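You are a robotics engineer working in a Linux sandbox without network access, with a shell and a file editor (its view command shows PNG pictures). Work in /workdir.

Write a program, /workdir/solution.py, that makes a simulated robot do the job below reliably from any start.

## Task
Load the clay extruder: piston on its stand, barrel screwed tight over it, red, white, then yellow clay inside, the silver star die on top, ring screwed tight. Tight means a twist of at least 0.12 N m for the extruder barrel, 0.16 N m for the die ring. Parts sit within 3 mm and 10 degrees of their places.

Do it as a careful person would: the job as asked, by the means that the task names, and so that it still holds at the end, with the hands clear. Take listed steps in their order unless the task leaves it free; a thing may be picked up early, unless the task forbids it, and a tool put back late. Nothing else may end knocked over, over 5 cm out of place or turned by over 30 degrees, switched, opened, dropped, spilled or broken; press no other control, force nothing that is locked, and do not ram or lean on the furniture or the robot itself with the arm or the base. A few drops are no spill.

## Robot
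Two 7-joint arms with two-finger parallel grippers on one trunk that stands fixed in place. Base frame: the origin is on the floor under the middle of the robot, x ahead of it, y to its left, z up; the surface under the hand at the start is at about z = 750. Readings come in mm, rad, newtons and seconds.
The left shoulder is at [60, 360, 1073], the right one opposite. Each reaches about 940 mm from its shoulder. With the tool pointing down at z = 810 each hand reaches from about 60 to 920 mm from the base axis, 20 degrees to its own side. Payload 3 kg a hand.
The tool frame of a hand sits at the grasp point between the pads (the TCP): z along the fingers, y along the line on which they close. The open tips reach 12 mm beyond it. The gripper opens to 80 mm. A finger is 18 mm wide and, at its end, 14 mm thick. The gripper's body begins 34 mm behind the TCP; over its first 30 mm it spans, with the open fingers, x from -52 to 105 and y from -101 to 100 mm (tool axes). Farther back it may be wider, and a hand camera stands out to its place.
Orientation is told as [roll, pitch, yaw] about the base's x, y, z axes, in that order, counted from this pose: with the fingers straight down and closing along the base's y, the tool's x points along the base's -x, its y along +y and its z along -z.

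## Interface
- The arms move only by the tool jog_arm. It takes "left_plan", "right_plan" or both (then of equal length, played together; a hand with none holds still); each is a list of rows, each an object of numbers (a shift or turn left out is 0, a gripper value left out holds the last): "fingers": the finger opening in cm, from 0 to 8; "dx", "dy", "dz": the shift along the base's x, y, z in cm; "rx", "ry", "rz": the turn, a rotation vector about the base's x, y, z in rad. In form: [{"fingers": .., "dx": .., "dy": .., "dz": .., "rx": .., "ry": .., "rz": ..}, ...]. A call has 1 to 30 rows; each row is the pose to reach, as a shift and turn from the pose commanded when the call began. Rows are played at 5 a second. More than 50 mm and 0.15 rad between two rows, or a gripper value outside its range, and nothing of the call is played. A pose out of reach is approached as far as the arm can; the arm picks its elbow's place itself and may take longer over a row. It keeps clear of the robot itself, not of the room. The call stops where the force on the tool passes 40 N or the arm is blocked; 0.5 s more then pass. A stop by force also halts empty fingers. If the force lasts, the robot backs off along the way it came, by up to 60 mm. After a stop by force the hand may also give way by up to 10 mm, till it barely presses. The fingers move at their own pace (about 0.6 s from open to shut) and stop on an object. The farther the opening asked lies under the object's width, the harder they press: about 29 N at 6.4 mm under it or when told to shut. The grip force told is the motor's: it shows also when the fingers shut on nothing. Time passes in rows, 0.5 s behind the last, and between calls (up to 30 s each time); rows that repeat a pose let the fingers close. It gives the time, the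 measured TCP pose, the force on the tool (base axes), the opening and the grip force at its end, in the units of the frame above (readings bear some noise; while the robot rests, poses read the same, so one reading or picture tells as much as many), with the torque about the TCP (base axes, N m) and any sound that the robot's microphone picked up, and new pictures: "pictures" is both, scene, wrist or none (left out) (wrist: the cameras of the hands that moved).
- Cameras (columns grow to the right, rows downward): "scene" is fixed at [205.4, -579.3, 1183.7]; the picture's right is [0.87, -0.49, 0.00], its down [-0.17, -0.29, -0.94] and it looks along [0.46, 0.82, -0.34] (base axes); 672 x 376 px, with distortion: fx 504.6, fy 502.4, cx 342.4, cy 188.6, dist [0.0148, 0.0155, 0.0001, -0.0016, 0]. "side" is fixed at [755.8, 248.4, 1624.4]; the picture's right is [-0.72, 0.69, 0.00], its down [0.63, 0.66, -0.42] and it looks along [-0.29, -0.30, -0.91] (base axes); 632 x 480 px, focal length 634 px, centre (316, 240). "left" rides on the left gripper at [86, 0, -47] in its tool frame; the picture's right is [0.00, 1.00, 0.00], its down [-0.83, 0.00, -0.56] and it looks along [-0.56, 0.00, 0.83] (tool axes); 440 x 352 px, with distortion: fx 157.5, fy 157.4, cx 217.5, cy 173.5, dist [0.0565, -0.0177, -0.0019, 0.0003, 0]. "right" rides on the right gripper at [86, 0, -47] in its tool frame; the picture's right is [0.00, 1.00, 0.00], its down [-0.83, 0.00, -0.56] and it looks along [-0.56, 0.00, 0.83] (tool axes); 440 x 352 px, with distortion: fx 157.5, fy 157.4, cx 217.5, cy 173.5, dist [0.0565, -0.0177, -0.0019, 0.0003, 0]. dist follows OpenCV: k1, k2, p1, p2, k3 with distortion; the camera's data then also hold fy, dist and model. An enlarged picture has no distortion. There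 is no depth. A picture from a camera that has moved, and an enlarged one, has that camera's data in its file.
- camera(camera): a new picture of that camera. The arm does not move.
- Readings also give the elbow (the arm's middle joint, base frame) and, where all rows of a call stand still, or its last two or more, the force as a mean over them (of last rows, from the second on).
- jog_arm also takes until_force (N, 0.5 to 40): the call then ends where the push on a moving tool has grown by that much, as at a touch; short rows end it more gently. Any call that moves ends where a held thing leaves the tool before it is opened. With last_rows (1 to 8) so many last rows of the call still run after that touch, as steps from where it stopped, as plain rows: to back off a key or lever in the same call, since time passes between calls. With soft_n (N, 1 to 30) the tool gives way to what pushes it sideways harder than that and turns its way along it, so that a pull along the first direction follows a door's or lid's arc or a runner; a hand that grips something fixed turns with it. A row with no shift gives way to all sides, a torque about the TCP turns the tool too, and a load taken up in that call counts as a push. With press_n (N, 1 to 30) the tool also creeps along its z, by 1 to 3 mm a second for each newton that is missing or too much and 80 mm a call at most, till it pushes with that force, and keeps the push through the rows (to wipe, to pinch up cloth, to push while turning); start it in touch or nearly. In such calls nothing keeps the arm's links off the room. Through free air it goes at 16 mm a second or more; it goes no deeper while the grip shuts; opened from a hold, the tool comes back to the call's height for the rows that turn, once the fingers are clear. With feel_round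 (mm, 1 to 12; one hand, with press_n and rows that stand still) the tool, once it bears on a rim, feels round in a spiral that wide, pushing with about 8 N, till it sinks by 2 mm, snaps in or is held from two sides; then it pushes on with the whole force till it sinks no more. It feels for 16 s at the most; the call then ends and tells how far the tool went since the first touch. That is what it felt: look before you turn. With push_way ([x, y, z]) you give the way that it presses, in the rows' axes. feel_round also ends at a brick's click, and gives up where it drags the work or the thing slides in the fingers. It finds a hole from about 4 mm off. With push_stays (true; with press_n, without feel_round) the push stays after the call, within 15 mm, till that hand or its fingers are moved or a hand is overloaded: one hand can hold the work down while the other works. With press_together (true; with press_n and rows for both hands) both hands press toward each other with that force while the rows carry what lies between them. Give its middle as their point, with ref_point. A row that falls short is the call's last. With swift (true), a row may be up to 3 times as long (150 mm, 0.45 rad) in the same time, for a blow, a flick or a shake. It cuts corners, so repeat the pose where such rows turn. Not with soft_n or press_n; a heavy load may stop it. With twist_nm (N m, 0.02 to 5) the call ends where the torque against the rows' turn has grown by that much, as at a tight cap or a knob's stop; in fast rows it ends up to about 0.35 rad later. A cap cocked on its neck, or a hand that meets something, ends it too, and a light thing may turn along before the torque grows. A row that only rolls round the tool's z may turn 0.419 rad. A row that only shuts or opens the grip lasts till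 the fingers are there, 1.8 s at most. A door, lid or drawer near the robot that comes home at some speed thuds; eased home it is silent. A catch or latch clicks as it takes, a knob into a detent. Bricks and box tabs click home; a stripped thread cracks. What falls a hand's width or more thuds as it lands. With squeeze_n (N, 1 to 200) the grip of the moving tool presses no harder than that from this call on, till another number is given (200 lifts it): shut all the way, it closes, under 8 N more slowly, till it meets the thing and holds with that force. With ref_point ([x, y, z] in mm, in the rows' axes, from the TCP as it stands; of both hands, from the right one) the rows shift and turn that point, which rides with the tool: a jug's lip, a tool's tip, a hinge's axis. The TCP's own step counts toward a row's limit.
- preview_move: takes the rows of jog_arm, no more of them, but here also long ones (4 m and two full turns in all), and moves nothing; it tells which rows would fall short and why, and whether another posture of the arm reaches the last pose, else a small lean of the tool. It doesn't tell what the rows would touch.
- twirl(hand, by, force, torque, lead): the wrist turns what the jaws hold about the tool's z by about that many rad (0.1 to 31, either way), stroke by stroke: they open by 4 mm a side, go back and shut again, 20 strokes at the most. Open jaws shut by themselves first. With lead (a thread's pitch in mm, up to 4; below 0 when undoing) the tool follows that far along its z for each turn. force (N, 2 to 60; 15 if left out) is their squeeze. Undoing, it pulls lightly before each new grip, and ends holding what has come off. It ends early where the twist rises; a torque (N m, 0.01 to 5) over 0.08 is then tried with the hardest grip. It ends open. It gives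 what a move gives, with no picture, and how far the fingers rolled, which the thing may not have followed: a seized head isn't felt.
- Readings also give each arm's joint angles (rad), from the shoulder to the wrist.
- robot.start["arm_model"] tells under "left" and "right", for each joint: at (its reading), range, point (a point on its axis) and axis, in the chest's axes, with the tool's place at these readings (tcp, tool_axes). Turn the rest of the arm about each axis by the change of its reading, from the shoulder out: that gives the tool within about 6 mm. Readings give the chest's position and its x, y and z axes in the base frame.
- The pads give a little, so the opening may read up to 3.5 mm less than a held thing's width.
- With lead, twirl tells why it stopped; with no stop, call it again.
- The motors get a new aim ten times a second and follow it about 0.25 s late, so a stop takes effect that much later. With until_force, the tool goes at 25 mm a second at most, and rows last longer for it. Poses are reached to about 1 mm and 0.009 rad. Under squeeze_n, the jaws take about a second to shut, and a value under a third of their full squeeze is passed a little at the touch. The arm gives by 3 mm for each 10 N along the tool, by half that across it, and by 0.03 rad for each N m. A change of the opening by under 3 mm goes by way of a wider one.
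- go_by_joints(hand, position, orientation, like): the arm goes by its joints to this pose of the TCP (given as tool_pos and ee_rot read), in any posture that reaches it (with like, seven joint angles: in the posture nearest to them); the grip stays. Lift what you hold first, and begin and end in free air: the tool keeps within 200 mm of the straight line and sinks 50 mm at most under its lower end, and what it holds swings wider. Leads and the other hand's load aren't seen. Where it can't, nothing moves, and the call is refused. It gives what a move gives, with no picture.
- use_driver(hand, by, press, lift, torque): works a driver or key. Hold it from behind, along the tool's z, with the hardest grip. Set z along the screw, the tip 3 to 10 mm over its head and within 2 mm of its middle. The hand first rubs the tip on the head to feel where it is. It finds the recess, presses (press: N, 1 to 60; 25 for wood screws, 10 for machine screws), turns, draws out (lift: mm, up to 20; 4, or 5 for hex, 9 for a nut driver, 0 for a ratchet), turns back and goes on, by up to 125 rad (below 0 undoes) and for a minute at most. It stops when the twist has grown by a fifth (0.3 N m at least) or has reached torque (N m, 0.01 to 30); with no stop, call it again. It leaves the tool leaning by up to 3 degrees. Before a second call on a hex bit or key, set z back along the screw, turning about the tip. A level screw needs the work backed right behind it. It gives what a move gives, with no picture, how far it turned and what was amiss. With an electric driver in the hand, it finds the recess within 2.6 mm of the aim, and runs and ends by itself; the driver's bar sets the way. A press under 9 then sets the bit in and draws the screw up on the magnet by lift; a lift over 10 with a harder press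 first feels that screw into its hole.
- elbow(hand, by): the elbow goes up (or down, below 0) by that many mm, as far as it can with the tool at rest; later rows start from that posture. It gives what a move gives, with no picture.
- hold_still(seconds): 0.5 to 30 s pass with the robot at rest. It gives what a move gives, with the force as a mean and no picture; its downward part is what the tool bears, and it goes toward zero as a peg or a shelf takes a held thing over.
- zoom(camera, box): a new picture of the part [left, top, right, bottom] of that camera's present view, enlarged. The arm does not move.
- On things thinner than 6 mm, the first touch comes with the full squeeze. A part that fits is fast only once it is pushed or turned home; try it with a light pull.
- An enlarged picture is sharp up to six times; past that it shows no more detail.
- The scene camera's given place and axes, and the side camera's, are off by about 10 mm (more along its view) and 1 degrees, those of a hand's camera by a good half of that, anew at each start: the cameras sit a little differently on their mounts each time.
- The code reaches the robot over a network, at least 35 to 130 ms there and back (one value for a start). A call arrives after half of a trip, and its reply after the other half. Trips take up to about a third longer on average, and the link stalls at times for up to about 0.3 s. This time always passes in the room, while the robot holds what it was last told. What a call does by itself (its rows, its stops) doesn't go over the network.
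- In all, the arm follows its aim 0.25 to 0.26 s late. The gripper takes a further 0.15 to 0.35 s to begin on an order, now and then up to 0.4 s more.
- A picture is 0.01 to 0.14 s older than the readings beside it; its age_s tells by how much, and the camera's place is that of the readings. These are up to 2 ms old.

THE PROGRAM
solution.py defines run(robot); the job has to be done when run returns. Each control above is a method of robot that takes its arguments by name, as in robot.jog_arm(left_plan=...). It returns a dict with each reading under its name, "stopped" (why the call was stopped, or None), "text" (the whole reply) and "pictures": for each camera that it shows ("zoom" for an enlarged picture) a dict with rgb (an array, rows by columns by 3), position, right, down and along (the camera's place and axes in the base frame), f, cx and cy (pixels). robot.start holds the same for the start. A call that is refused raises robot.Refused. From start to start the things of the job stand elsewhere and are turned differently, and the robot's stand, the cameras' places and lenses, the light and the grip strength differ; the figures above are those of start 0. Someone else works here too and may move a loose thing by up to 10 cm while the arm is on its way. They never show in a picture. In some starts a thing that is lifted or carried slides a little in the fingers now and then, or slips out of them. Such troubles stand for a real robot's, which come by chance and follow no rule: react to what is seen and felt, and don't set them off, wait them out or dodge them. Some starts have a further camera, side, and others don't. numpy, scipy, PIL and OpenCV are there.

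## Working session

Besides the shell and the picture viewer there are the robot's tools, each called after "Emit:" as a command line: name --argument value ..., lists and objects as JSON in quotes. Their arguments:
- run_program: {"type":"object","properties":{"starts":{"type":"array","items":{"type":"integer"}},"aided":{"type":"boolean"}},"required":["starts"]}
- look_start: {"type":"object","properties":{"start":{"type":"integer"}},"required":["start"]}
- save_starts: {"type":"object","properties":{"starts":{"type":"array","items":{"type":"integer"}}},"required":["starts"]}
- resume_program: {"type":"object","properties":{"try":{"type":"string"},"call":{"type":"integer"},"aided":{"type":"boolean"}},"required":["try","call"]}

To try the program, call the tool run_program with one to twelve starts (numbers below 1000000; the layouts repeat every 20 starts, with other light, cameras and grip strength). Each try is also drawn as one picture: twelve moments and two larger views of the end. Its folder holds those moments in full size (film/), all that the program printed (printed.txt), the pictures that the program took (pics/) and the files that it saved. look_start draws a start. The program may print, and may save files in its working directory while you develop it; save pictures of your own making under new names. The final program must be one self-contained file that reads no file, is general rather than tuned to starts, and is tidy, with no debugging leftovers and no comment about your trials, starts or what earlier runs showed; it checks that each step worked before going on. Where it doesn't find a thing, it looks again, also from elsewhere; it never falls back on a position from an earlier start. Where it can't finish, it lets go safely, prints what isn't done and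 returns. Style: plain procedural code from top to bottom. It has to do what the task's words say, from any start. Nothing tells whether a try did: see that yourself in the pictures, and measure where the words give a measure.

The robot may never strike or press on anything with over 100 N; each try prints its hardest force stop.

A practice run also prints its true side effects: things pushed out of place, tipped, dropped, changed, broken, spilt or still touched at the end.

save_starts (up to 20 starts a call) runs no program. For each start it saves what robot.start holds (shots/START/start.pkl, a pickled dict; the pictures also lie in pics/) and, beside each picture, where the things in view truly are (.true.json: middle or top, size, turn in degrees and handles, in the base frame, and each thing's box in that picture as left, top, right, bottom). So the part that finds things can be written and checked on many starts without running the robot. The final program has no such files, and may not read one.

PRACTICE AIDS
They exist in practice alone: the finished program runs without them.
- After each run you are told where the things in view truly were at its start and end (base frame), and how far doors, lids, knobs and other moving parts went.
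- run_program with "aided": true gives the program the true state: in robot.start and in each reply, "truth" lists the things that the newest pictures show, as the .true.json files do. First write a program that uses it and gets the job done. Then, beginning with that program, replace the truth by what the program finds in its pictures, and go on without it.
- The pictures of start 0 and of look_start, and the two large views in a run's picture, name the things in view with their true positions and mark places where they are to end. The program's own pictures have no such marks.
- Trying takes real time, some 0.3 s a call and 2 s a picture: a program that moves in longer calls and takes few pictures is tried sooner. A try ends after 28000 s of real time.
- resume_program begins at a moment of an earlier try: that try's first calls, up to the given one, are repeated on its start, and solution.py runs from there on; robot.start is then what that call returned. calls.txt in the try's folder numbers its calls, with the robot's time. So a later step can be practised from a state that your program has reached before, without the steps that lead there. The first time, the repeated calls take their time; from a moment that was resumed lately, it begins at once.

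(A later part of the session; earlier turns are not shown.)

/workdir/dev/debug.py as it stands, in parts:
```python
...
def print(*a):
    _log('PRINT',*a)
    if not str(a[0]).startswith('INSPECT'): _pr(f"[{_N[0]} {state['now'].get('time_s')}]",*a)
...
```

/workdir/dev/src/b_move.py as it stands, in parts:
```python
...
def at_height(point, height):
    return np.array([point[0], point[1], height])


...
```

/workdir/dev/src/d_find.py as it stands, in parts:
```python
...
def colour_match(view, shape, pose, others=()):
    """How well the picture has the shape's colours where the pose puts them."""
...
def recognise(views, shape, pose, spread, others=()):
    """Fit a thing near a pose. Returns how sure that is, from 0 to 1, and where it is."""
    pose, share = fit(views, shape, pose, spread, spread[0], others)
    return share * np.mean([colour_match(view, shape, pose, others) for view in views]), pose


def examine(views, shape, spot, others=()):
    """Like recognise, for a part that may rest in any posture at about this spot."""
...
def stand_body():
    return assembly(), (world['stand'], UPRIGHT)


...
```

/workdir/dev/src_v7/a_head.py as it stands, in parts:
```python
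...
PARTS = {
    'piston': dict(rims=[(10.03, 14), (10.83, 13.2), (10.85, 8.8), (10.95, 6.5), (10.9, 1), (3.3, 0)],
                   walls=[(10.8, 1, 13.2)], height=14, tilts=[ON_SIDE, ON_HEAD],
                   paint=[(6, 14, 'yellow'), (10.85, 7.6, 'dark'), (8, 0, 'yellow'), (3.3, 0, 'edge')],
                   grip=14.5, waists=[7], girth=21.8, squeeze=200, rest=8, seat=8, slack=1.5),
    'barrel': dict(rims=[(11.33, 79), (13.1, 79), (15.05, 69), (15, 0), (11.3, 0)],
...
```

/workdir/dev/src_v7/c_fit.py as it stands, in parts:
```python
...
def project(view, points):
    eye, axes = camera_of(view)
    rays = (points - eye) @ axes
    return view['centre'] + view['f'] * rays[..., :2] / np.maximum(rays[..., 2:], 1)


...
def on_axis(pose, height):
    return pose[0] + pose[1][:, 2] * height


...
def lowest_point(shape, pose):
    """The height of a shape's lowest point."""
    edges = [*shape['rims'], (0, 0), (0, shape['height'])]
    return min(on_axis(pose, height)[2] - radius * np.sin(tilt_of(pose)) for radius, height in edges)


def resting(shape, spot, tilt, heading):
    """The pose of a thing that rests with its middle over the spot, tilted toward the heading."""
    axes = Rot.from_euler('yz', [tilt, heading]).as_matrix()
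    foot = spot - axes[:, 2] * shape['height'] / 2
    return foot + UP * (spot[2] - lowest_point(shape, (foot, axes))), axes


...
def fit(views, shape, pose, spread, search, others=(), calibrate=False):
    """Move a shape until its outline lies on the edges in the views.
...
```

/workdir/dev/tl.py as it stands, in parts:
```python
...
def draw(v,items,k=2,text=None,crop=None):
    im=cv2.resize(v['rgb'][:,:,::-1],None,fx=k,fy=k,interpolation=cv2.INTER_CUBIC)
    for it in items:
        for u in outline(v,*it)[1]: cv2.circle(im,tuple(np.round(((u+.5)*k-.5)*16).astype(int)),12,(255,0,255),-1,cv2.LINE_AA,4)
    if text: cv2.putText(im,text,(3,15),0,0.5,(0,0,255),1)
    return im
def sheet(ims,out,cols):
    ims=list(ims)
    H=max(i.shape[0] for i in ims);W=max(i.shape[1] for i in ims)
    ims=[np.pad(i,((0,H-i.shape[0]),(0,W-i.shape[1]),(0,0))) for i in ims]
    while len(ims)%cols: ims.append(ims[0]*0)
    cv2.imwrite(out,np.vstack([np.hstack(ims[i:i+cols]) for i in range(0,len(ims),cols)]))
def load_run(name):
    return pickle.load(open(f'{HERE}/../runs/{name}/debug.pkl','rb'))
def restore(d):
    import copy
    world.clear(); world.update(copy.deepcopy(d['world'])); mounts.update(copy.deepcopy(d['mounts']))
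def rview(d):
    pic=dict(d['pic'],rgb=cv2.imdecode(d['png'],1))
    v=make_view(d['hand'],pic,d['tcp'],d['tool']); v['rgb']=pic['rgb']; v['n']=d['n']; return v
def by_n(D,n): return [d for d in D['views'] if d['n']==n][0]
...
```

View /workdir/runs/036_start209/film.png

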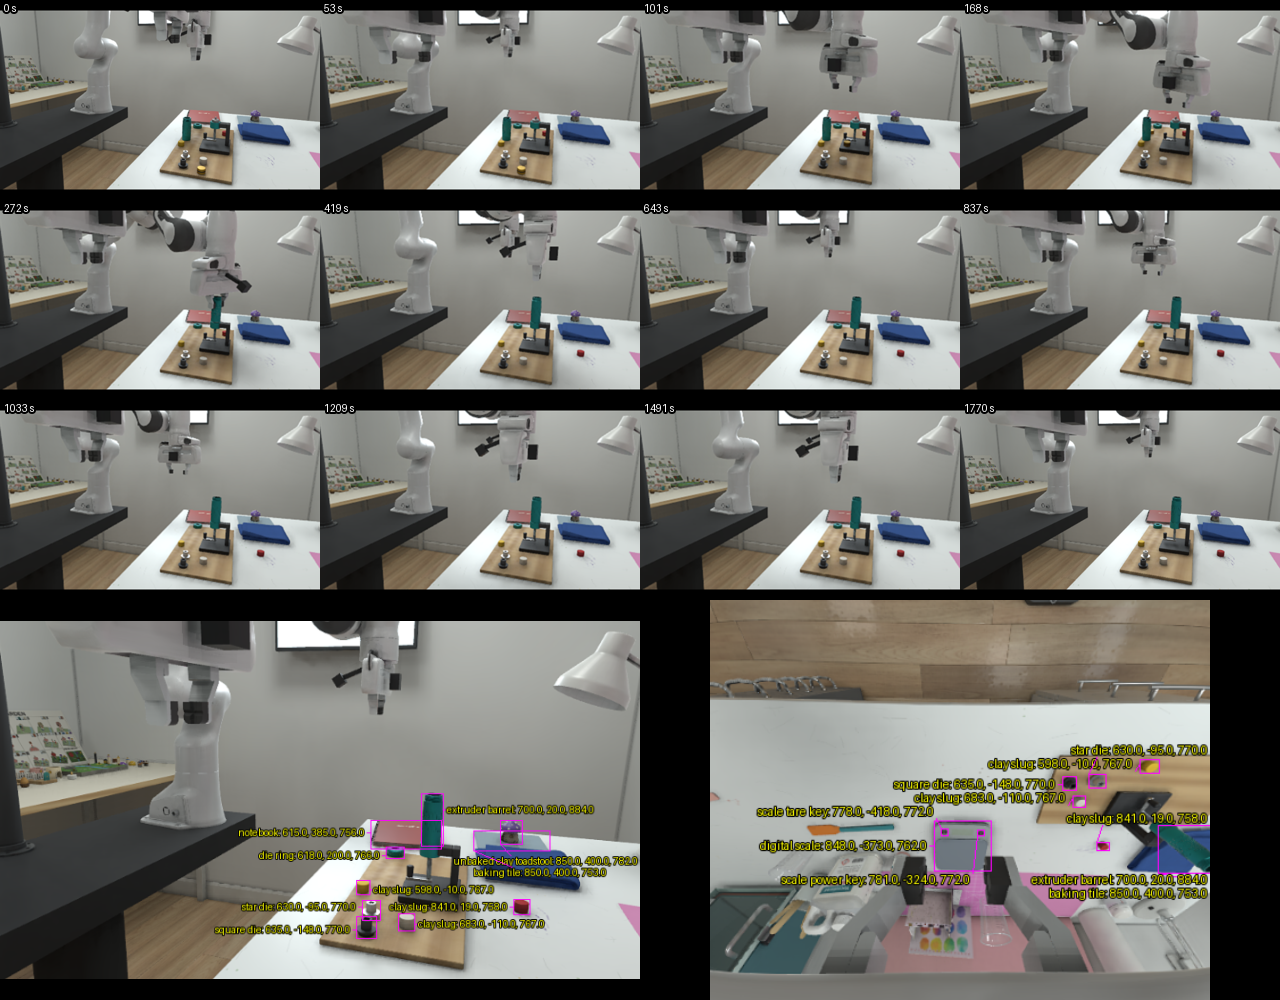

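```bash
cd /workdir/runs; for d in 0[12][0-9]_* 03[0-6]_*; do if [ -f $d/printed.txt ]; then if grep -qE "left the tool" $d/printed.txt; then echo "$d: $(grep -E "left the tool" $d/printed.txt | cut -c1-90 | tr '\n' '|')"; if [ -f $d/log.txt ]; then grep -E "left the tool" $d/log.txt | grep -v PRINT | cut -c1-110; awk '/PLAN|measure_closely/{if(!f)p=$0} /PRINT.*left the tool/{f=1} f&&/STUDY.*array/{print "   ", substr($0,1,140); exit}' $d/log.txt; fi; fi; fi; done
```

```text
017_start6: [60 89.3] Setback with the barrel: stopped in row 7 (right hand): the held thing left the |
60 89.3 travel<insert R 8   pos [692.7, -45.5, 951.4] rot [-0.007, 0.007, 2.185] F [0.1, -0.7, 0.2] M [0.07, 0
017_start7: [175 260.6] Setback with the ring: stopped in row 7 (left hand): the held thing left the t|
175 260.6 travel<insert L 12   pos [627.6, 167.9, 979.7] rot [0.002, -0.005, -2.199] F [-0.4, -1.5, -1.6] M [0
017_start8: [158 232.8] Setback with the star die: stopped in row 8 (right hand): the held thing left |[175 259.8] Setback with the star die: stopped in row 7 (right hand): the held thing left |
158 232.8 travel<insert R 11   pos [730.3, -142.7, 971.3] rot [-0.005, 0.0, 2.222] F [-1.1, 3.0, 0.5] M [-0.26
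175 259.8 travel<insert R 11   pos [743.1, -169.6, 972.3] rot [-0.006, -0.01, 2.231] F [-1.0, 2.6, 0.2] M [-0.
020_start7: [208 318.2] Setback with the ring: stopped in row 8 (right hand): the held thing left the |
208 318.2 travel<set_down<_run0 R 30   pos [676.7, 144.9, 989.7] rot [0.003, -0.316, -0.15] F [1.5, 0.0, -0.1]
021_start8: [158 248.5] Setback with the star die: stopped in row 7 (right hand): the held thing left |
158 248.5 travel<insert R 11   pos [740.1, -175.4, 974.1] rot [-0.005, -0.003, 2.215] F [0.3, 2.2, -0.2] M [-0
023_start23: [48 77.8] tip failed barrel stopped in row 7 (left hand): the held thing left the tool; th|
48 77.8 travel<_tip<_run0 L 30   pos [728.4, 168.8, 945.5] rot [0.004, 0.004, -2.132] F [0.7, -0.2, 0.2] M [-0
030_start42: [74 121.2] Setback with the piston: stopped in row 8 (left hand): the held thing left the |
74 121.2 travel<insert<insert L 13   pos [632.1, 102.0, 911.0] rot [-0.009, 0.004, -2.642] F [-0.3, -1.2, -2.1
         STUDY piston [595. 144. 760.] -> (array([595.2, 144.6, 766.9]), array([-0., -0.,  1.]))
030_start44: [245 419.5] Setback with the ring: stopped in row 7 (left hand): the held thing left the t|
245 419.5 travel<insert<insert L 13   pos [675.0, 163.1, 989.2] rot [0.005, -0.009, -2.266] F [-0.2, -4.1, -1.
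         STUDY ring [548. 235. 759.] -> (array([550.5, 233.9, 757. ]), array([0., 0., 1.]))
031_start100: Setback with the barrel: stopped in row 8 (left hand): the held thing left the tool; the c|
031_start102: Setback with the piston: stopped in row 9 (left hand): the held thing left the tool; the c|
031_start105: Setback with the star die: stopped in row 8 (right hand): the held thing left the tool; th|
032_start112: Setback with the barrel: stopped in row 7 (left hand): the held thing left the tool; the c|
033_start116: [61 94.7] Setback with the barrel: stopped in row 9 (left hand): the held thing left the t|
61 94.7 travel<insert L 9   pos [700.7, 19.4, 948.0] rot [-0.01, -0.002, -2.243] F [-0.2, 0.1, 0.9] M [-0.02, 
         STUDY barrel [752. 104. 760.] -> (array([777.8,  84.9, 769.2]), array([ 0.81, -0.57, -0.13]))
033_start200: [166 271.2] Setback with the star die: stopped in row 7 (right hand): the held thing left |
166 271.2 travel<insert R 13   pos [698.5, -113.9, 972.7] rot [-0.005, -0.005, 2.311] F [-0.3, 2.0, -0.8] M [-
         STUDY star die [ 696. -145.  758.] -> (array([ 693.8, -144.7,  768.6]), array([ 0., -0.,  1.]))
```

```bash
cd /workdir/runs; for s in 208 213; do echo == $s; awk '/DROP star die/{f=1} f&&/STUDY|examine|identify/{print substr($0,1,260)}' 036_start$s/log.txt | head -24; done; ls -la 036_start208/debug.pkl; df -h /workdir | tail -1
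```

```text
== 208
     examine [311, 313] at [701.54 -25.57 941.93] axis [-0.44 -0.81 -0.4 ] q 0.08
     identify {'star die': ([742.4, -73.0, 758.8], 1.0), 'ring': ([607.7, -19.2, 758.8], 1.0), 'square die': ([635.6, -198.4, 758.8], 1.0)}
     examine [325, 327, 329] at [718.39 -66.38 772.58] axis [ 0.62 -0.71  0.33] q 0.34
     STUDY star die [742. -73. 759.] -> None
     examine [332, 334, 336] at [762.64  91.25 768.61] axis [ 1.    0.01 -0.05] q 0.24
     STUDY star die [773.  86. 759.] -> None
     examine [338, 340, 342] at [779.15 236.94 741.82] axis [-0.33  0.74  0.59] q 0.2
     STUDY star die [783. 244. 759.] -> None
     examine [344, 346, 348] at [784.98 228.   792.07] axis [-0.91  0.03 -0.41] q 0.14
     STUDY star die [765. 228. 759.] -> None
     identify {'ring': ([607.5, -19.1, 758.8], 1.0), 'square die': ([635.5, -198.5, 758.8], 1.0)}
     examine [358, 360, 362] at [779.46 237.78 742.13] axis [-0.36  0.71  0.61] q 0.2
     STUDY star die [761. 238. 759.] -> None
     examine [365, 367, 369] at [718.8  -64.72 774.22] axis [ 0.55 -0.75  0.38] q 0.36
     STUDY star die [735. -66. 759.] -> None
     examine [372, 374, 376] at [762.66  91.52 766.5 ] axis [ 1.    0.02 -0.02] q 0.24
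     STUDY star die [767.  92. 759.] -> None
     identify {'star die': ([768.4, -19.2, 758.8], 1.0), 'ring': ([607.6, -19.5, 758.8], 1.0), 'square die': ([635.1, -198.1, 758.8], 1.0)}
     examine [385, 387, 389] at [765.17 -19.69 788.79] axis [-0.96 -0.07 -0.26] q 0.26
     STUDY star die [768. -19. 759.] -> None
     examine [392, 394, 396] at [774.94  95.44 771.72] axis [-0.16 -0.07 -0.98] q 0.21
     STUDY star die [777.  82. 759.] -> None
     examine [399, 401, 403] at [721.68 -79.14 785.15] axis [ 0.48  0.71 -0.51] q 0.36
     STUDY star die [733. -80. 759.] -> None
== 213
     examine [407, 409] at [700.99 -74.82 947.6 ] axis [-0.34 -0.79 -0.51] q 0.07
     identify {'star die': ([708.3, -55.0, 759.0], 1.0), 'ring': ([610.8, -18.3, 759.0], 1.0), 'square die': ([634.8, -249.0, 759.0], 1.0)}
     examine [421, 423, 425] at [702.84 -49.86 771.09] axis [-0. -0.  1.] q 0.24
     STUDY star die [708. -55. 759.] -> None
     examine [428, 430, 432] at [773.35  51.83 768.98] axis [-0.16 -0.1  -0.98] q 0.22
     STUDY star die [771.  36. 759.] -> None
     examine [434, 436, 438] at [777.55 180.02 763.01] axis [ 0.7  -0.61 -0.38] q 0.19
     STUDY star die [763. 174. 759.] -> None
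     examine [440, 442, 444] at [746.35 113.24 740.83] axis [-0.    1.    0.02] q 0.25
     STUDY star die [753. 120. 759.] -> None
     identify {'ring': ([610.3, -18.9, 759.0], 1.0), 'square die': ([634.5, -249.2, 759.0], 1.0)}
     examine [454, 456, 458] at [781.42 181.86 752.96] axis [-0.02  0.96 -0.29] q 0.19
     STUDY star die [759. 184. 759.] -> None
     examine [460, 462, 464] at [863.11 225.52 771.73] axis [-0.04  0.89 -0.46] q 0.23
     STUDY star die [847. 256. 759.] -> None
     identify {'star die': ([706.5, -46.9, 759.0], 1.0), 'ring': ([610.0, -16.9, 759.0], 1.0), 'square die': ([634.8, -248.2, 759.0], 1.0)}
     examine [474, 476, 478] at [702.74 -49.79 771.64] axis [-0. -0.  1.] q 0.36
     STUDY star die [707. -47. 759.] -> None
     examine [481, 483, 485] at [773.55  49.06 770.01] axis [-0.15 -0.11 -0.98] q 0.22
     STUDY star die [777.  30. 759.] -> None
     examine [487, 489, 491] at [746.12 112.26 750.92] axis [ 0.    0.96 -0.3 ] q 0.25
     STUDY star die [755. 114. 759.] -> None
     examine [493, 495, 497] at [778.52 187.65 743.97] axis [-0.33  0.73  0.6 ] q 0.21
     STUDY star die [781. 188. 759.] -> None
-rw-r--r-- 1 agent agent 147583684 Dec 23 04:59 036_start208/debug.pkl
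/dev/vda        252G  7.3G   74G   9% /
```

```bash
cd /workdir/dev; python3 - <<'E'
from tl import *
ims=[]
for run,ns in (('036_start208',[325,327,329]),('036_start213',[421,423,425]),('036_start213',[474,476,478])):
    D=load_run(run)
    for n in ns:
        d=by_n(D,n); restore(d); v=rview(d); f=[f for f in d['fits'] if f[0]=='examine'][0]
        ims.append(draw(v,[(f[1],f[2],f[3])],1,f"{run} {n} share {fit([v],f[1],f[2],(0,0,0),0,f[3])[1]:.2f} col {colour_match(v,f[1],f[2],f[3]):.2f}"))
sheet(ims,'/workdir/view/die_on_plate.png',3)
E
```

```text
(no output)
```

View /workdir/view/die_on_plate.png

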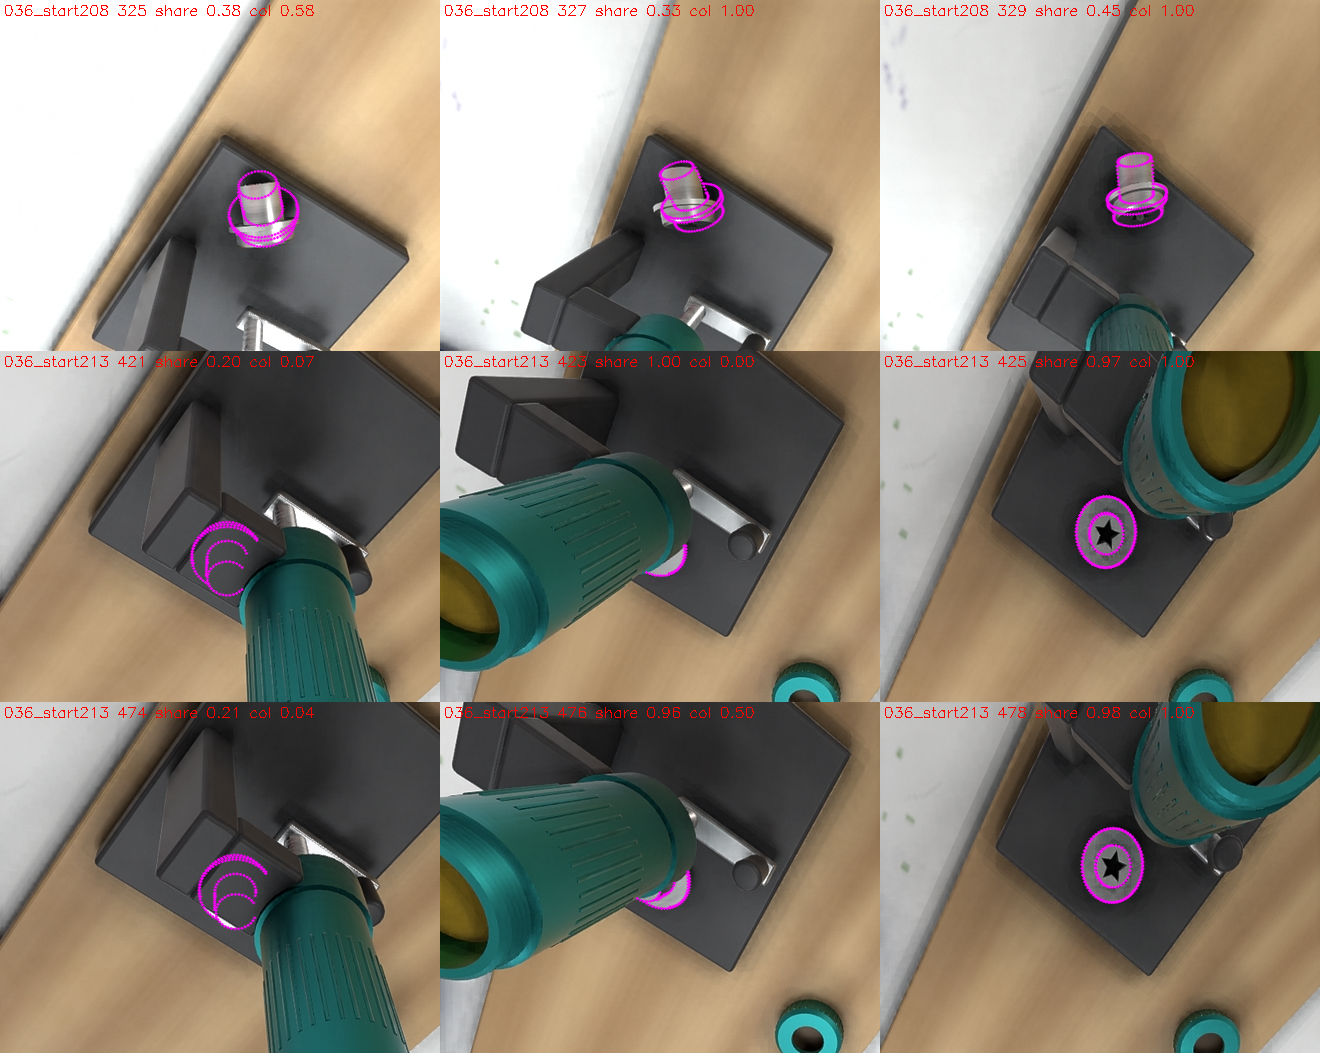

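```bash
cd /workdir/runs; echo == 213; awk '/DROP white/{f=1} /DROP star/{f=0} f&&/STUDY|PLAN|pick [LR].*until_force/{print substr($0,1,250)}' 036_start213/log.txt | head -30;  echo == 208; awk '/DROP red/{f=1} /DROP star/{f=0} f&&/STUDY|PLAN|pick [LR].*until_force/{print substr($0,1,250)}' 036_start208/log.txt | head -12; echo == 212;  awk '/DROP piston/{f=1} /====== barrel/{f=0} f&&/STUDY|PLAN|out of reach/{print substr($0,1,390)}' 036_start212/log.txt | head -12
```

```text
== 213
     STUDY white clay [764.  91. 759.] -> (array([770.2,  90.7, 758.2]), array([-0.27,  0.19,  0.94]))
     PLAN white clay left {'yaw': -0.62, 'skew': 0.0, 'shift': 0.0, 'pitch': 0.0, 'waist': 8.0, 'width': 20.8, 'span': 20.8, 'opening': 30.8} tilt 0.34 cpu 0.1
171 317.3 approach<pick L 3  {'until_force': 6} pos [770.5, 90.7, 793.6] rot [-0.004, -0.002, -0.616] F [0.8, -0.2, 0.1] M [0.0, 0.0, -0.01] w 30.4 0.1 j [0.3, 1.0, 0.1, 1.2, -0.1, 0.9, -0.2] 
172 319.5 pick L 8  {'until_force': 6} pos [773.2, 90.4, 772.7] rot [0.003, -0.009, -0.617] F [-0.1, 0.6, 3.3] M [0.04, -0.1, 0.02] w 30.5 0.5 j [0.3, 1.1, 0.1, 1.1, -0.1, 0.9, -0.2] stopped in row 8 (left hand): the force on the tool changed by as m
     STUDY white clay [767.  85. 759.] -> (array([770.8,  91.9, 759.8]), array([-0.36,  0.16,  0.92]))
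     PLAN white clay left {'yaw': -3.56, 'skew': 0.0, 'shift': 0.0, 'pitch': 0.2, 'waist': 8.0, 'width': 20.8, 'span': 20.8, 'opening': 30.8} tilt 0.4 cpu 0.1
195 361.7 approach<pick L 3  {'until_force': 6} pos [770.5, 93.2, 795.2] rot [-0.002, 0.2, 2.728] F [-1.1, -0.5, -0.1] M [0.0, 0.02, 0.03] w 30.6 0.0 j [-0.1, 1.0, 0.5, 1.4, -0.7, 0.7, -2.8] 
196 363.9 pick L 8  {'until_force': 6} pos [770.0, 92.6, 772.9] rot [-0.002, 0.2, 2.728] F [-0.4, 0.0, 0.7] M [0.0, -0.03, 0.01] w 30.6 0.0 j [-0.0, 1.1, 0.5, 1.4, -0.7, 0.7, -2.8] stopped in row 8 (left hand): the force on the tool changed by as muc
     STUDY white clay [766.  84. 759.] -> (array([770.6,  92.2, 760.2]), array([-0.4 ,  0.14,  0.91]))
     PLAN white clay left {'yaw': -3.47, 'skew': 0.0, 'shift': 0.0, 'pitch': 0.2, 'waist': 8.0, 'width': 20.8, 'span': 20.8, 'opening': 30.8} tilt 0.43 cpu 0.1
222 419.0 approach<pick L 3  {'until_force': 6} pos [769.5, 92.5, 795.6] rot [0.002, 0.203, 2.813] F [-1.0, -0.1, 0.5] M [0.02, 0.0, 0.0] w 30.6 0.1 j [0.1, 1.0, 0.3, 1.4, -0.4, 0.6, -2.9] 
223 421.1 pick L 8  {'until_force': 6} pos [769.3, 94.0, 772.6] rot [0.004, 0.203, 2.812] F [0.5, -0.3, 0.8] M [-0.01, -0.02, -0.03] w 30.6 0.0 j [0.1, 1.0, 0.3, 1.4, -0.4, 0.6, -2.9] stopped in row 7 (left hand): the force on the tool changed by as 
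     STUDY white clay [763.  91. 759.] -> (array([770.2,  91.5, 758.2]), array([-0.27,  0.19,  0.94]))
     PLAN white clay left {'yaw': -0.62, 'skew': 0.0, 'shift': 0.0, 'pitch': 0.0, 'waist': 8.0, 'width': 20.8, 'span': 20.8, 'opening': 30.8} tilt 0.34 cpu 0.1
248 469.2 approach<pick L 3  {'until_force': 6} pos [770.7, 91.6, 793.0] rot [0.003, 0.002, -0.618] F [-0.6, 0.2, 0.7] M [-0.03, 0.01, 0.01] w 30.6 0.0 j [0.2, 1.0, 0.2, 1.2, -0.2, 0.9, -0.2] 
249 471.3 pick L 8  {'until_force': 6} pos [771.3, 91.2, 772.3] rot [0.005, 0.0, -0.618] F [-0.4, -0.3, 2.4] M [0.06, -0.07, 0.01] w 30.6 0.1 j [0.2, 1.1, 0.2, 1.1, -0.2, 0.9, -0.2] stopped in row 7 (left hand): the force on the tool changed by as mu
     STUDY white clay [767.  85. 759.] -> (array([770.5,  92.3, 758.7]), array([-0.32,  0.11,  0.94]))
     PLAN white clay left {'yaw': -3.47, 'skew': 0.0, 'shift': 0.0, 'pitch': 0.2, 'waist': 8.0, 'width': 20.8, 'span': 20.8, 'opening': 30.8} tilt 0.34 cpu 0.2
273 520.6 approach<pick L 3  {'until_force': 6} pos [769.1, 92.3, 795.9] rot [0.0, 0.201, 2.822] F [0.6, 0.3, 0.0] M [-0.02, 0.01, -0.02] w 30.6 0.1 j [-0.0, 1.0, 0.5, 1.4, -0.7, 0.7, -2.7] 
274 522.8 pick L 8  {'until_force': 6} pos [767.8, 93.0, 772.8] rot [0.002, 0.199, 2.822] F [-0.3, 0.3, -0.7] M [0.0, 0.0, -0.01] w 30.6 0.2 j [-0.0, 1.1, 0.5, 1.4, -0.7, 0.7, -2.7] stopped in row 8 (left hand): the force on the tool changed by as mu
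     STUDY white clay [763.  91. 759.] -> (array([770.6,  92.1, 759.8]), array([-0.36,  0.12,  0.93]))
     PLAN white clay left {'yaw': -3.45, 'skew': 0.0, 'shift': 0.0, 'pitch': 0.2, 'waist': 8.0, 'width': 20.8, 'span': 20.8, 'opening': 30.8} tilt 0.39 cpu 0.1
300 578.4 approach<pick L 3  {'until_force': 6} pos [769.6, 92.8, 795.3] rot [-0.004, 0.202, 2.836] F [0.0, 0.6, 0.2] M [0.04, 0.01, -0.03] w 30.6 0.1 j [0.1, 1.0, 0.3, 1.4, -0.4, 0.6, -2.8] 
301 580.6 pick L 8  {'until_force': 6} pos [768.9, 93.8, 772.9] rot [-0.002, 0.201, 2.836] F [0.1, 0.3, 0.1] M [-0.03, 0.01, 0.0] w 30.6 0.1 j [0.1, 1.0, 0.3, 1.4, -0.5, 0.6, -2.8] stopped in row 7 (left hand): the force on the tool changed by as muc
     STUDY white clay [764.  91. 759.] -> (array([770.1,  93. , 760.1]), array([-0.31,  0.02,  0.95]))
     PLAN white clay left {'yaw': -0.07, 'skew': 0.0, 'shift': 0.0, 'pitch': -0.2, 'waist': 8.0, 'width': 20.8, 'span': 20.8, 'opening': 30.8} tilt 0.31 cpu 0.1
325 628.3 approach<pick L 3  {'until_force': 6} pos [767.9, 92.4, 797.0] rot [0.002, -0.199, -0.077] F [0.2, 0.5, -0.5] M [-0.03, -0.01, 0.01] w 30.6 0.1 j [0.3, 0.9, 0.1, 1.4, -0.2, 0.6, 0.4] 
326 630.6 pick L 8  {'until_force': 6} pos [769.2, 92.9, 766.9] rot [-0.002, -0.2, -0.075] F [1.6, 0.2, 3.3] M [-0.07, -0.02, 0.01] w 30.6 0.2 j [0.3, 1.0, 0.1, 1.4, -0.2, 0.6, 0.4] 
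     STUDY white clay [699.  52. 759.] -> (array([698.4,  51.8, 766.8]), array([-0.,  0.,  1.]))
     PLAN white clay left {'yaw': -2.35, 'skew': 0.0, 'shift': 0.0, 'pitch': 0.0, 'waist': 8.0, 'width': 21.0, 'span': 21.0, 'opening': 31.0} tilt 0.0 cpu 1.1
== 208
     STUDY red clay [ 768. -168.  759.] -> (array([ 772.8, -174.6,  760.5]), array([-0.68,  0.74, -0.01]))
     PLAN red clay right {'yaw': 0.74, 'skew': 0.0, 'shift': 0.0, 'pitch': 0.0, 'waist': 8.0, 'width': 16.0, 'span': 16.0, 'opening': 26.0} tilt 1.58 cpu 0.2
132 253.0 approach<pick R 4  {'until_force': 6} pos [772.5, -174.4, 789.7] rot [0.004, 0.004, 0.74] F [-0.1, 0.2, 0.1] M [-0.02, 0.0, 0.06] w 25.7 0.1 j [0.3, 1.0, 0.0, 1.3, -0.0, 0.9, -0.5] 
133 255.0 pick R 7  {'until_force': 6} pos [772.9, -174.7, 771.2] rot [0.004, 0.004, 0.74] F [-0.4, -0.1, -1.0] M [0.0, 0.0, 0.0] w 25.7 0.0 j [0.3, 1.0, 0.0, 1.3, -0.0, 0.8, -0.5] stopped in row 7 (right hand): the force on the tool changed by as mu
     STUDY red clay [ 767. -167.  759.] -> (array([ 772.7, -174.9,  760.7]), array([-0.68,  0.73, -0.01]))
     PLAN red clay right {'yaw': 0.75, 'skew': 0.0, 'shift': 0.0, 'pitch': 0.0, 'waist': 8.0, 'width': 16.0, 'span': 16.0, 'opening': 26.0} tilt 1.58 cpu 0.1
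156 295.6 approach<pick R 4  {'until_force': 6} pos [773.3, -175.7, 790.3] rot [0.002, -0.002, 0.749] F [0.4, 0.4, -1.1] M [-0.02, 0.0, -0.01] w 25.7 0.1 j [0.4, 1.0, -0.1, 1.3, 0.2, 0.9, -0.6] 
157 297.6 pick R 7  {'until_force': 6} pos [773.6, -175.8, 771.3] rot [0.002, 0.0, 0.751] F [-0.9, -0.1, 2.2] M [0.01, 0.01, -0.02] w 25.7 0.0 j [0.3, 1.0, -0.1, 1.3, 0.2, 0.8, -0.6] stopped in row 7 (right hand): the force on the tool changed by as 
     STUDY red clay [ 767. -167.  759.] -> (array([ 772.8, -174.8,  761.5]), array([-0.67,  0.74, -0.02]))
     PLAN red clay right {'yaw': 0.73, 'skew': 0.0, 'shift': 0.0, 'pitch': 0.0, 'waist': 8.0, 'width': 16.0, 'span': 16.0, 'opening': 26.0} tilt 1.6 cpu 0.1
180 338.0 approach<pick R 4  {'until_force': 6} pos [773.4, -174.3, 789.8] rot [0.0, -0.001, 0.73] F [0.1, 0.2, -0.8] M [-0.01, -0.03, 0.03] w 25.6 0.0 j [0.5, 1.0, -0.3, 1.3, 0.3, 0.9, -0.6] 
181 340.0 pick R 7  {'until_force': 6} pos [773.2, -174.9, 771.3] rot [0.0, 0.0, 0.73] F [-0.4, 0.0, 0.4] M [0.02, 0.0, 0.04] w 25.6 0.0 j [0.5, 1.0, -0.3, 1.3, 0.3, 0.9, -0.6] stopped in row 7 (right hand): the force on the tool changed by as much a
== 212
     STUDY piston [706. -59. 759.] -> (array([698.6, -63. , 778.1]), array([-0., -0.,  1.]))
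     PLAN piston left {'yaw': -1.78, 'skew': 0.0, 'shift': 0.0, 'pitch': 0.6, 'waist': 7.0, 'width': 21.8, 'span': 21.8, 'opening': 31.8} tilt 0.0 cpu 1.0
74 150.4 travel<approach<pick L 21 3.18  pos [696.1, -63.7, 906.2] rot [0.0, 0.48, -1.782] F [-0.4, 0.2, -0.6] M [0.0, -0.01, 0.01] w 31.8 0.0 j [0.8, 1.3, -0.3, 0.5, -0.2, 1.6, -1.1]  left hand out of reach, approached as far as the arm can: row 19 (row 19: the arm is stretched; short by 1.0 mm and 0.122 rad)
     STUDY piston [706. -59. 759.] -> (array([698.6, -63. , 778.2]), array([-0., -0.,  1.]))
     PLAN piston left {'yaw': -1.88, 'skew': 0.0, 'shift': 0.0, 'pitch': 0.6, 'waist': 7.0, 'width': 21.8, 'span': 21.8, 'opening': 31.8} tilt 0.0 cpu 1.1
100 209.4 approach<pick L 10  {'until_force': 6} pos [698.3, -61.7, 829.6] rot [0.008, 0.597, -1.876] F [0.0, 0.4, -0.1] M [0.0, 0.01, -0.03] w 31.8 0.0 j [0.9, 1.4, -0.5, 0.5, -0.0, 1.5, -1.2]  left hand out of reach, approached as far as the arm can: row 7 (row 7: the arm is stretched; short by 5.0 mm and 0.0 rad)
     STUDY piston [706. -59. 759.] -> (array([698.6, -62.6, 778. ]), array([-0., -0.,  1.]))
     PLAN piston left {'yaw': -1.78, 'skew': 0.0, 'shift': 0.0, 'pitch': 0.6, 'waist': 7.0, 'width': 21.8, 'span': 21.8, 'opening': 31.8} tilt 0.0 cpu 1.2
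124 265.4 travel<approach<pick L 21 3.18  pos [696.6, -63.1, 909.3] rot [0.002, 0.478, -1.78] F [0.7, -0.8, 0.3] M [0.0, 0.05, -0.01] w 31.8 0.0 j [0.7, 1.3, -0.0, 0.4, -0.4, 1.7, -1.1]  left hand out of reach, approached as far as the arm can: row 19 (row 19: the arm is stretched; short by 2.0 mm and 0.122 rad)
     STUDY piston [707. -59. 759.] -> (array([698.7, -62.8, 778.4]), array([-0., -0.,  1.]))
     PLAN piston left {'yaw': -1.88, 'skew': 0.0, 'shift': 0.0, 'pitch': 0.6, 'waist': 7.0, 'width': 21.8, 'span': 21.8, 'opening': 31.8} tilt 0.0 cpu 1.0
150 324.1 approach<pick L 10  {'until_force': 6} pos [696.8, -61.2, 832.6] rot [0.0, 0.602, -1.883] F [-0.4, 0.2, -0.5] M [0.0, -0.03, -0.01] w 31.8 0.2 j [0.8, 1.4, -0.3, 0.5, -0.3, 1.5, -1.1]  left hand out of reach, approached as far as the arm can: row 6 (row 6: the arm is stretched; short by 6.0 mm and 0.0 rad)
```

```bash
cd /workdir/dev; python3 - <<'E'
from tl import *
D=load_run('036_start208')
for ns,spot in (([325,327,329],[742,-73,759.]),([365,367,369],[735,-66,759.]),([399,401,403],[733,-80,759.])):
    ds=[by_n(D,n) for n in ns]; restore(ds[0]); views=[rview(d) for d in ds]; part=PARTS['star die']
    spot=np.array(spot)
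    for k in range(3):
        t=time.time(); q,p=examine(views,part,spot,[stand_body()]); mid=on_axis(p,11)
        print(k,round(q,2),mid,p[1][:,2],round(lowest_point(part,p),1),round(time.time()-t,1))
        spot=at_height(mid,lowest_point(part,p))
    for tilt in (1.22,1.57,1.96):
        r=max([recognise(views,part,resting(part,np.array([725,-74,770.]),tilt,h),(5,3,0.2),[stand_body()]) for h in np.arange(0,6.28,0.2)],key=lambda r:r[0]); print('  ',tilt,round(r[0],2),on_axis(r[1],11),r[1][1][:,2],round(lowest_point(part,r[1]),1))
E
```

```text
0 0.37 [725.47 -72.91 777.09] [ 0.16  0.13 -0.98] 764.9 9.8
1 0.38 [725.98 -73.95 764.88] [ 0.2   0.03 -0.98] 752.7 9.4
2 0.37 [724.91 -74.   778.79] [ 0.63 -0.66  0.42] 764.2 9.4
   1.22 0.36 [725.06 -74.06 778.41] [ 0.51 -0.67  0.53] 763.2
   1.57 0.2 [723.35 -71.79 775.98] [-0.89 -0.32  0.33] 761.9
   1.96 0.29 [723.45 -72.58 780.19] [-0.88  0.17 -0.45] 769.0
0 0.4 [724.83 -72.87 759.29] [ 0.1  -0.08 -0.99] 747.4 9.0
1 0.32 [724.86 -73.91 781.84] [ 0.61 -0.68 -0.4 ] 770.9 7.8
2 0.38 [726.06 -73.58 771.42] [-0.1   0.08 -0.99] 759.6 8.1
   1.22 0.36 [725.06 -73.93 779.72] [ 0.61 -0.71  0.36] 765.5
   1.57 0.19 [723.8  -70.73 782.11] [-0.76  0.65  0.03] 768.8
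   1.96 0.33 [723.3  -71.57 780.42] [-0.27  0.8  -0.54] 768.6
0 0.36 [724.95 -73.83 780.12] [ 0.56 -0.76  0.33] 766.1 7.5
1 0.4 [726.31 -73.44 765.32] [ 0.19  0.12 -0.97] 753.0 7.5
2 0.39 [726.34 -73.54 765.33] [ 0.22  0.1  -0.97] 752.9 8.2
   1.22 0.37 [725.15 -74.21 779.44] [ 0.59 -0.7   0.41] 764.9
   1.57 0.24 [727.27 -71.73 776.24] [ 0.31 -0.94  0.11] 762.6
   1.96 0.36 [723.51 -71.37 780.12] [-0.26  0.81 -0.52] 768.4
```

```bash
cd /workdir/dev; python3 - <<'E'
from tl import *
D=load_run('036_start208'); part=PARTS['star die']; ims=[]
for ns in ([325,327,329],[365,367,369]):
    ds=[by_n(D,n) for n in ns]; restore(ds[0]); views=[rview(d) for d in ds]
    ax=np.array([0.61,-0.68,-0.4]); pose=resting(part,np.array([725,-74,770.]),1.96,np.arctan2(ax[1],ax[0]))
    q,p=recognise(views,part,pose,(5,3,0.2),[stand_body()]); print(q,on_axis(p,11),p[1][:,2],[round(colour_match(v,part,p),2) for v in views])
    for v in views:
        c=project(v,np.array([725,-74,781.])).astype(int)
        for items in ([],[(part,p)]):
            im=draw(v,items,3); ims.append(im[3*(c[1]-60):3*(c[1]+60),3*(c[0]-60):3*(c[0]+60)])
sheet([i[:,:] for i in ims[:6:2]+ims[1:6:2]+ims[6::2]],'/workdir/view/die_side.png',3)
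print([t for t in ds[0]['truth'] if 'star' in t['name']])
E
```

```text
0.2655090536228114 [724.74 -73.9  781.82] [ 0.61 -0.69 -0.4 ] [0.31, 0.36, 0.5]
0.3092462881141807 [724.86 -73.92 781.87] [ 0.61 -0.68 -0.4 ] [0.37, 0.46, 0.5]
[{'name': 'star die', 'centre': [725.0, -74.0, 782.0], 'size': [26.0, 26.0, 22.0], 'yaw': 21.0, 'tilt': 114, 'foot_top_z': [760.0, 803.0]}]
```

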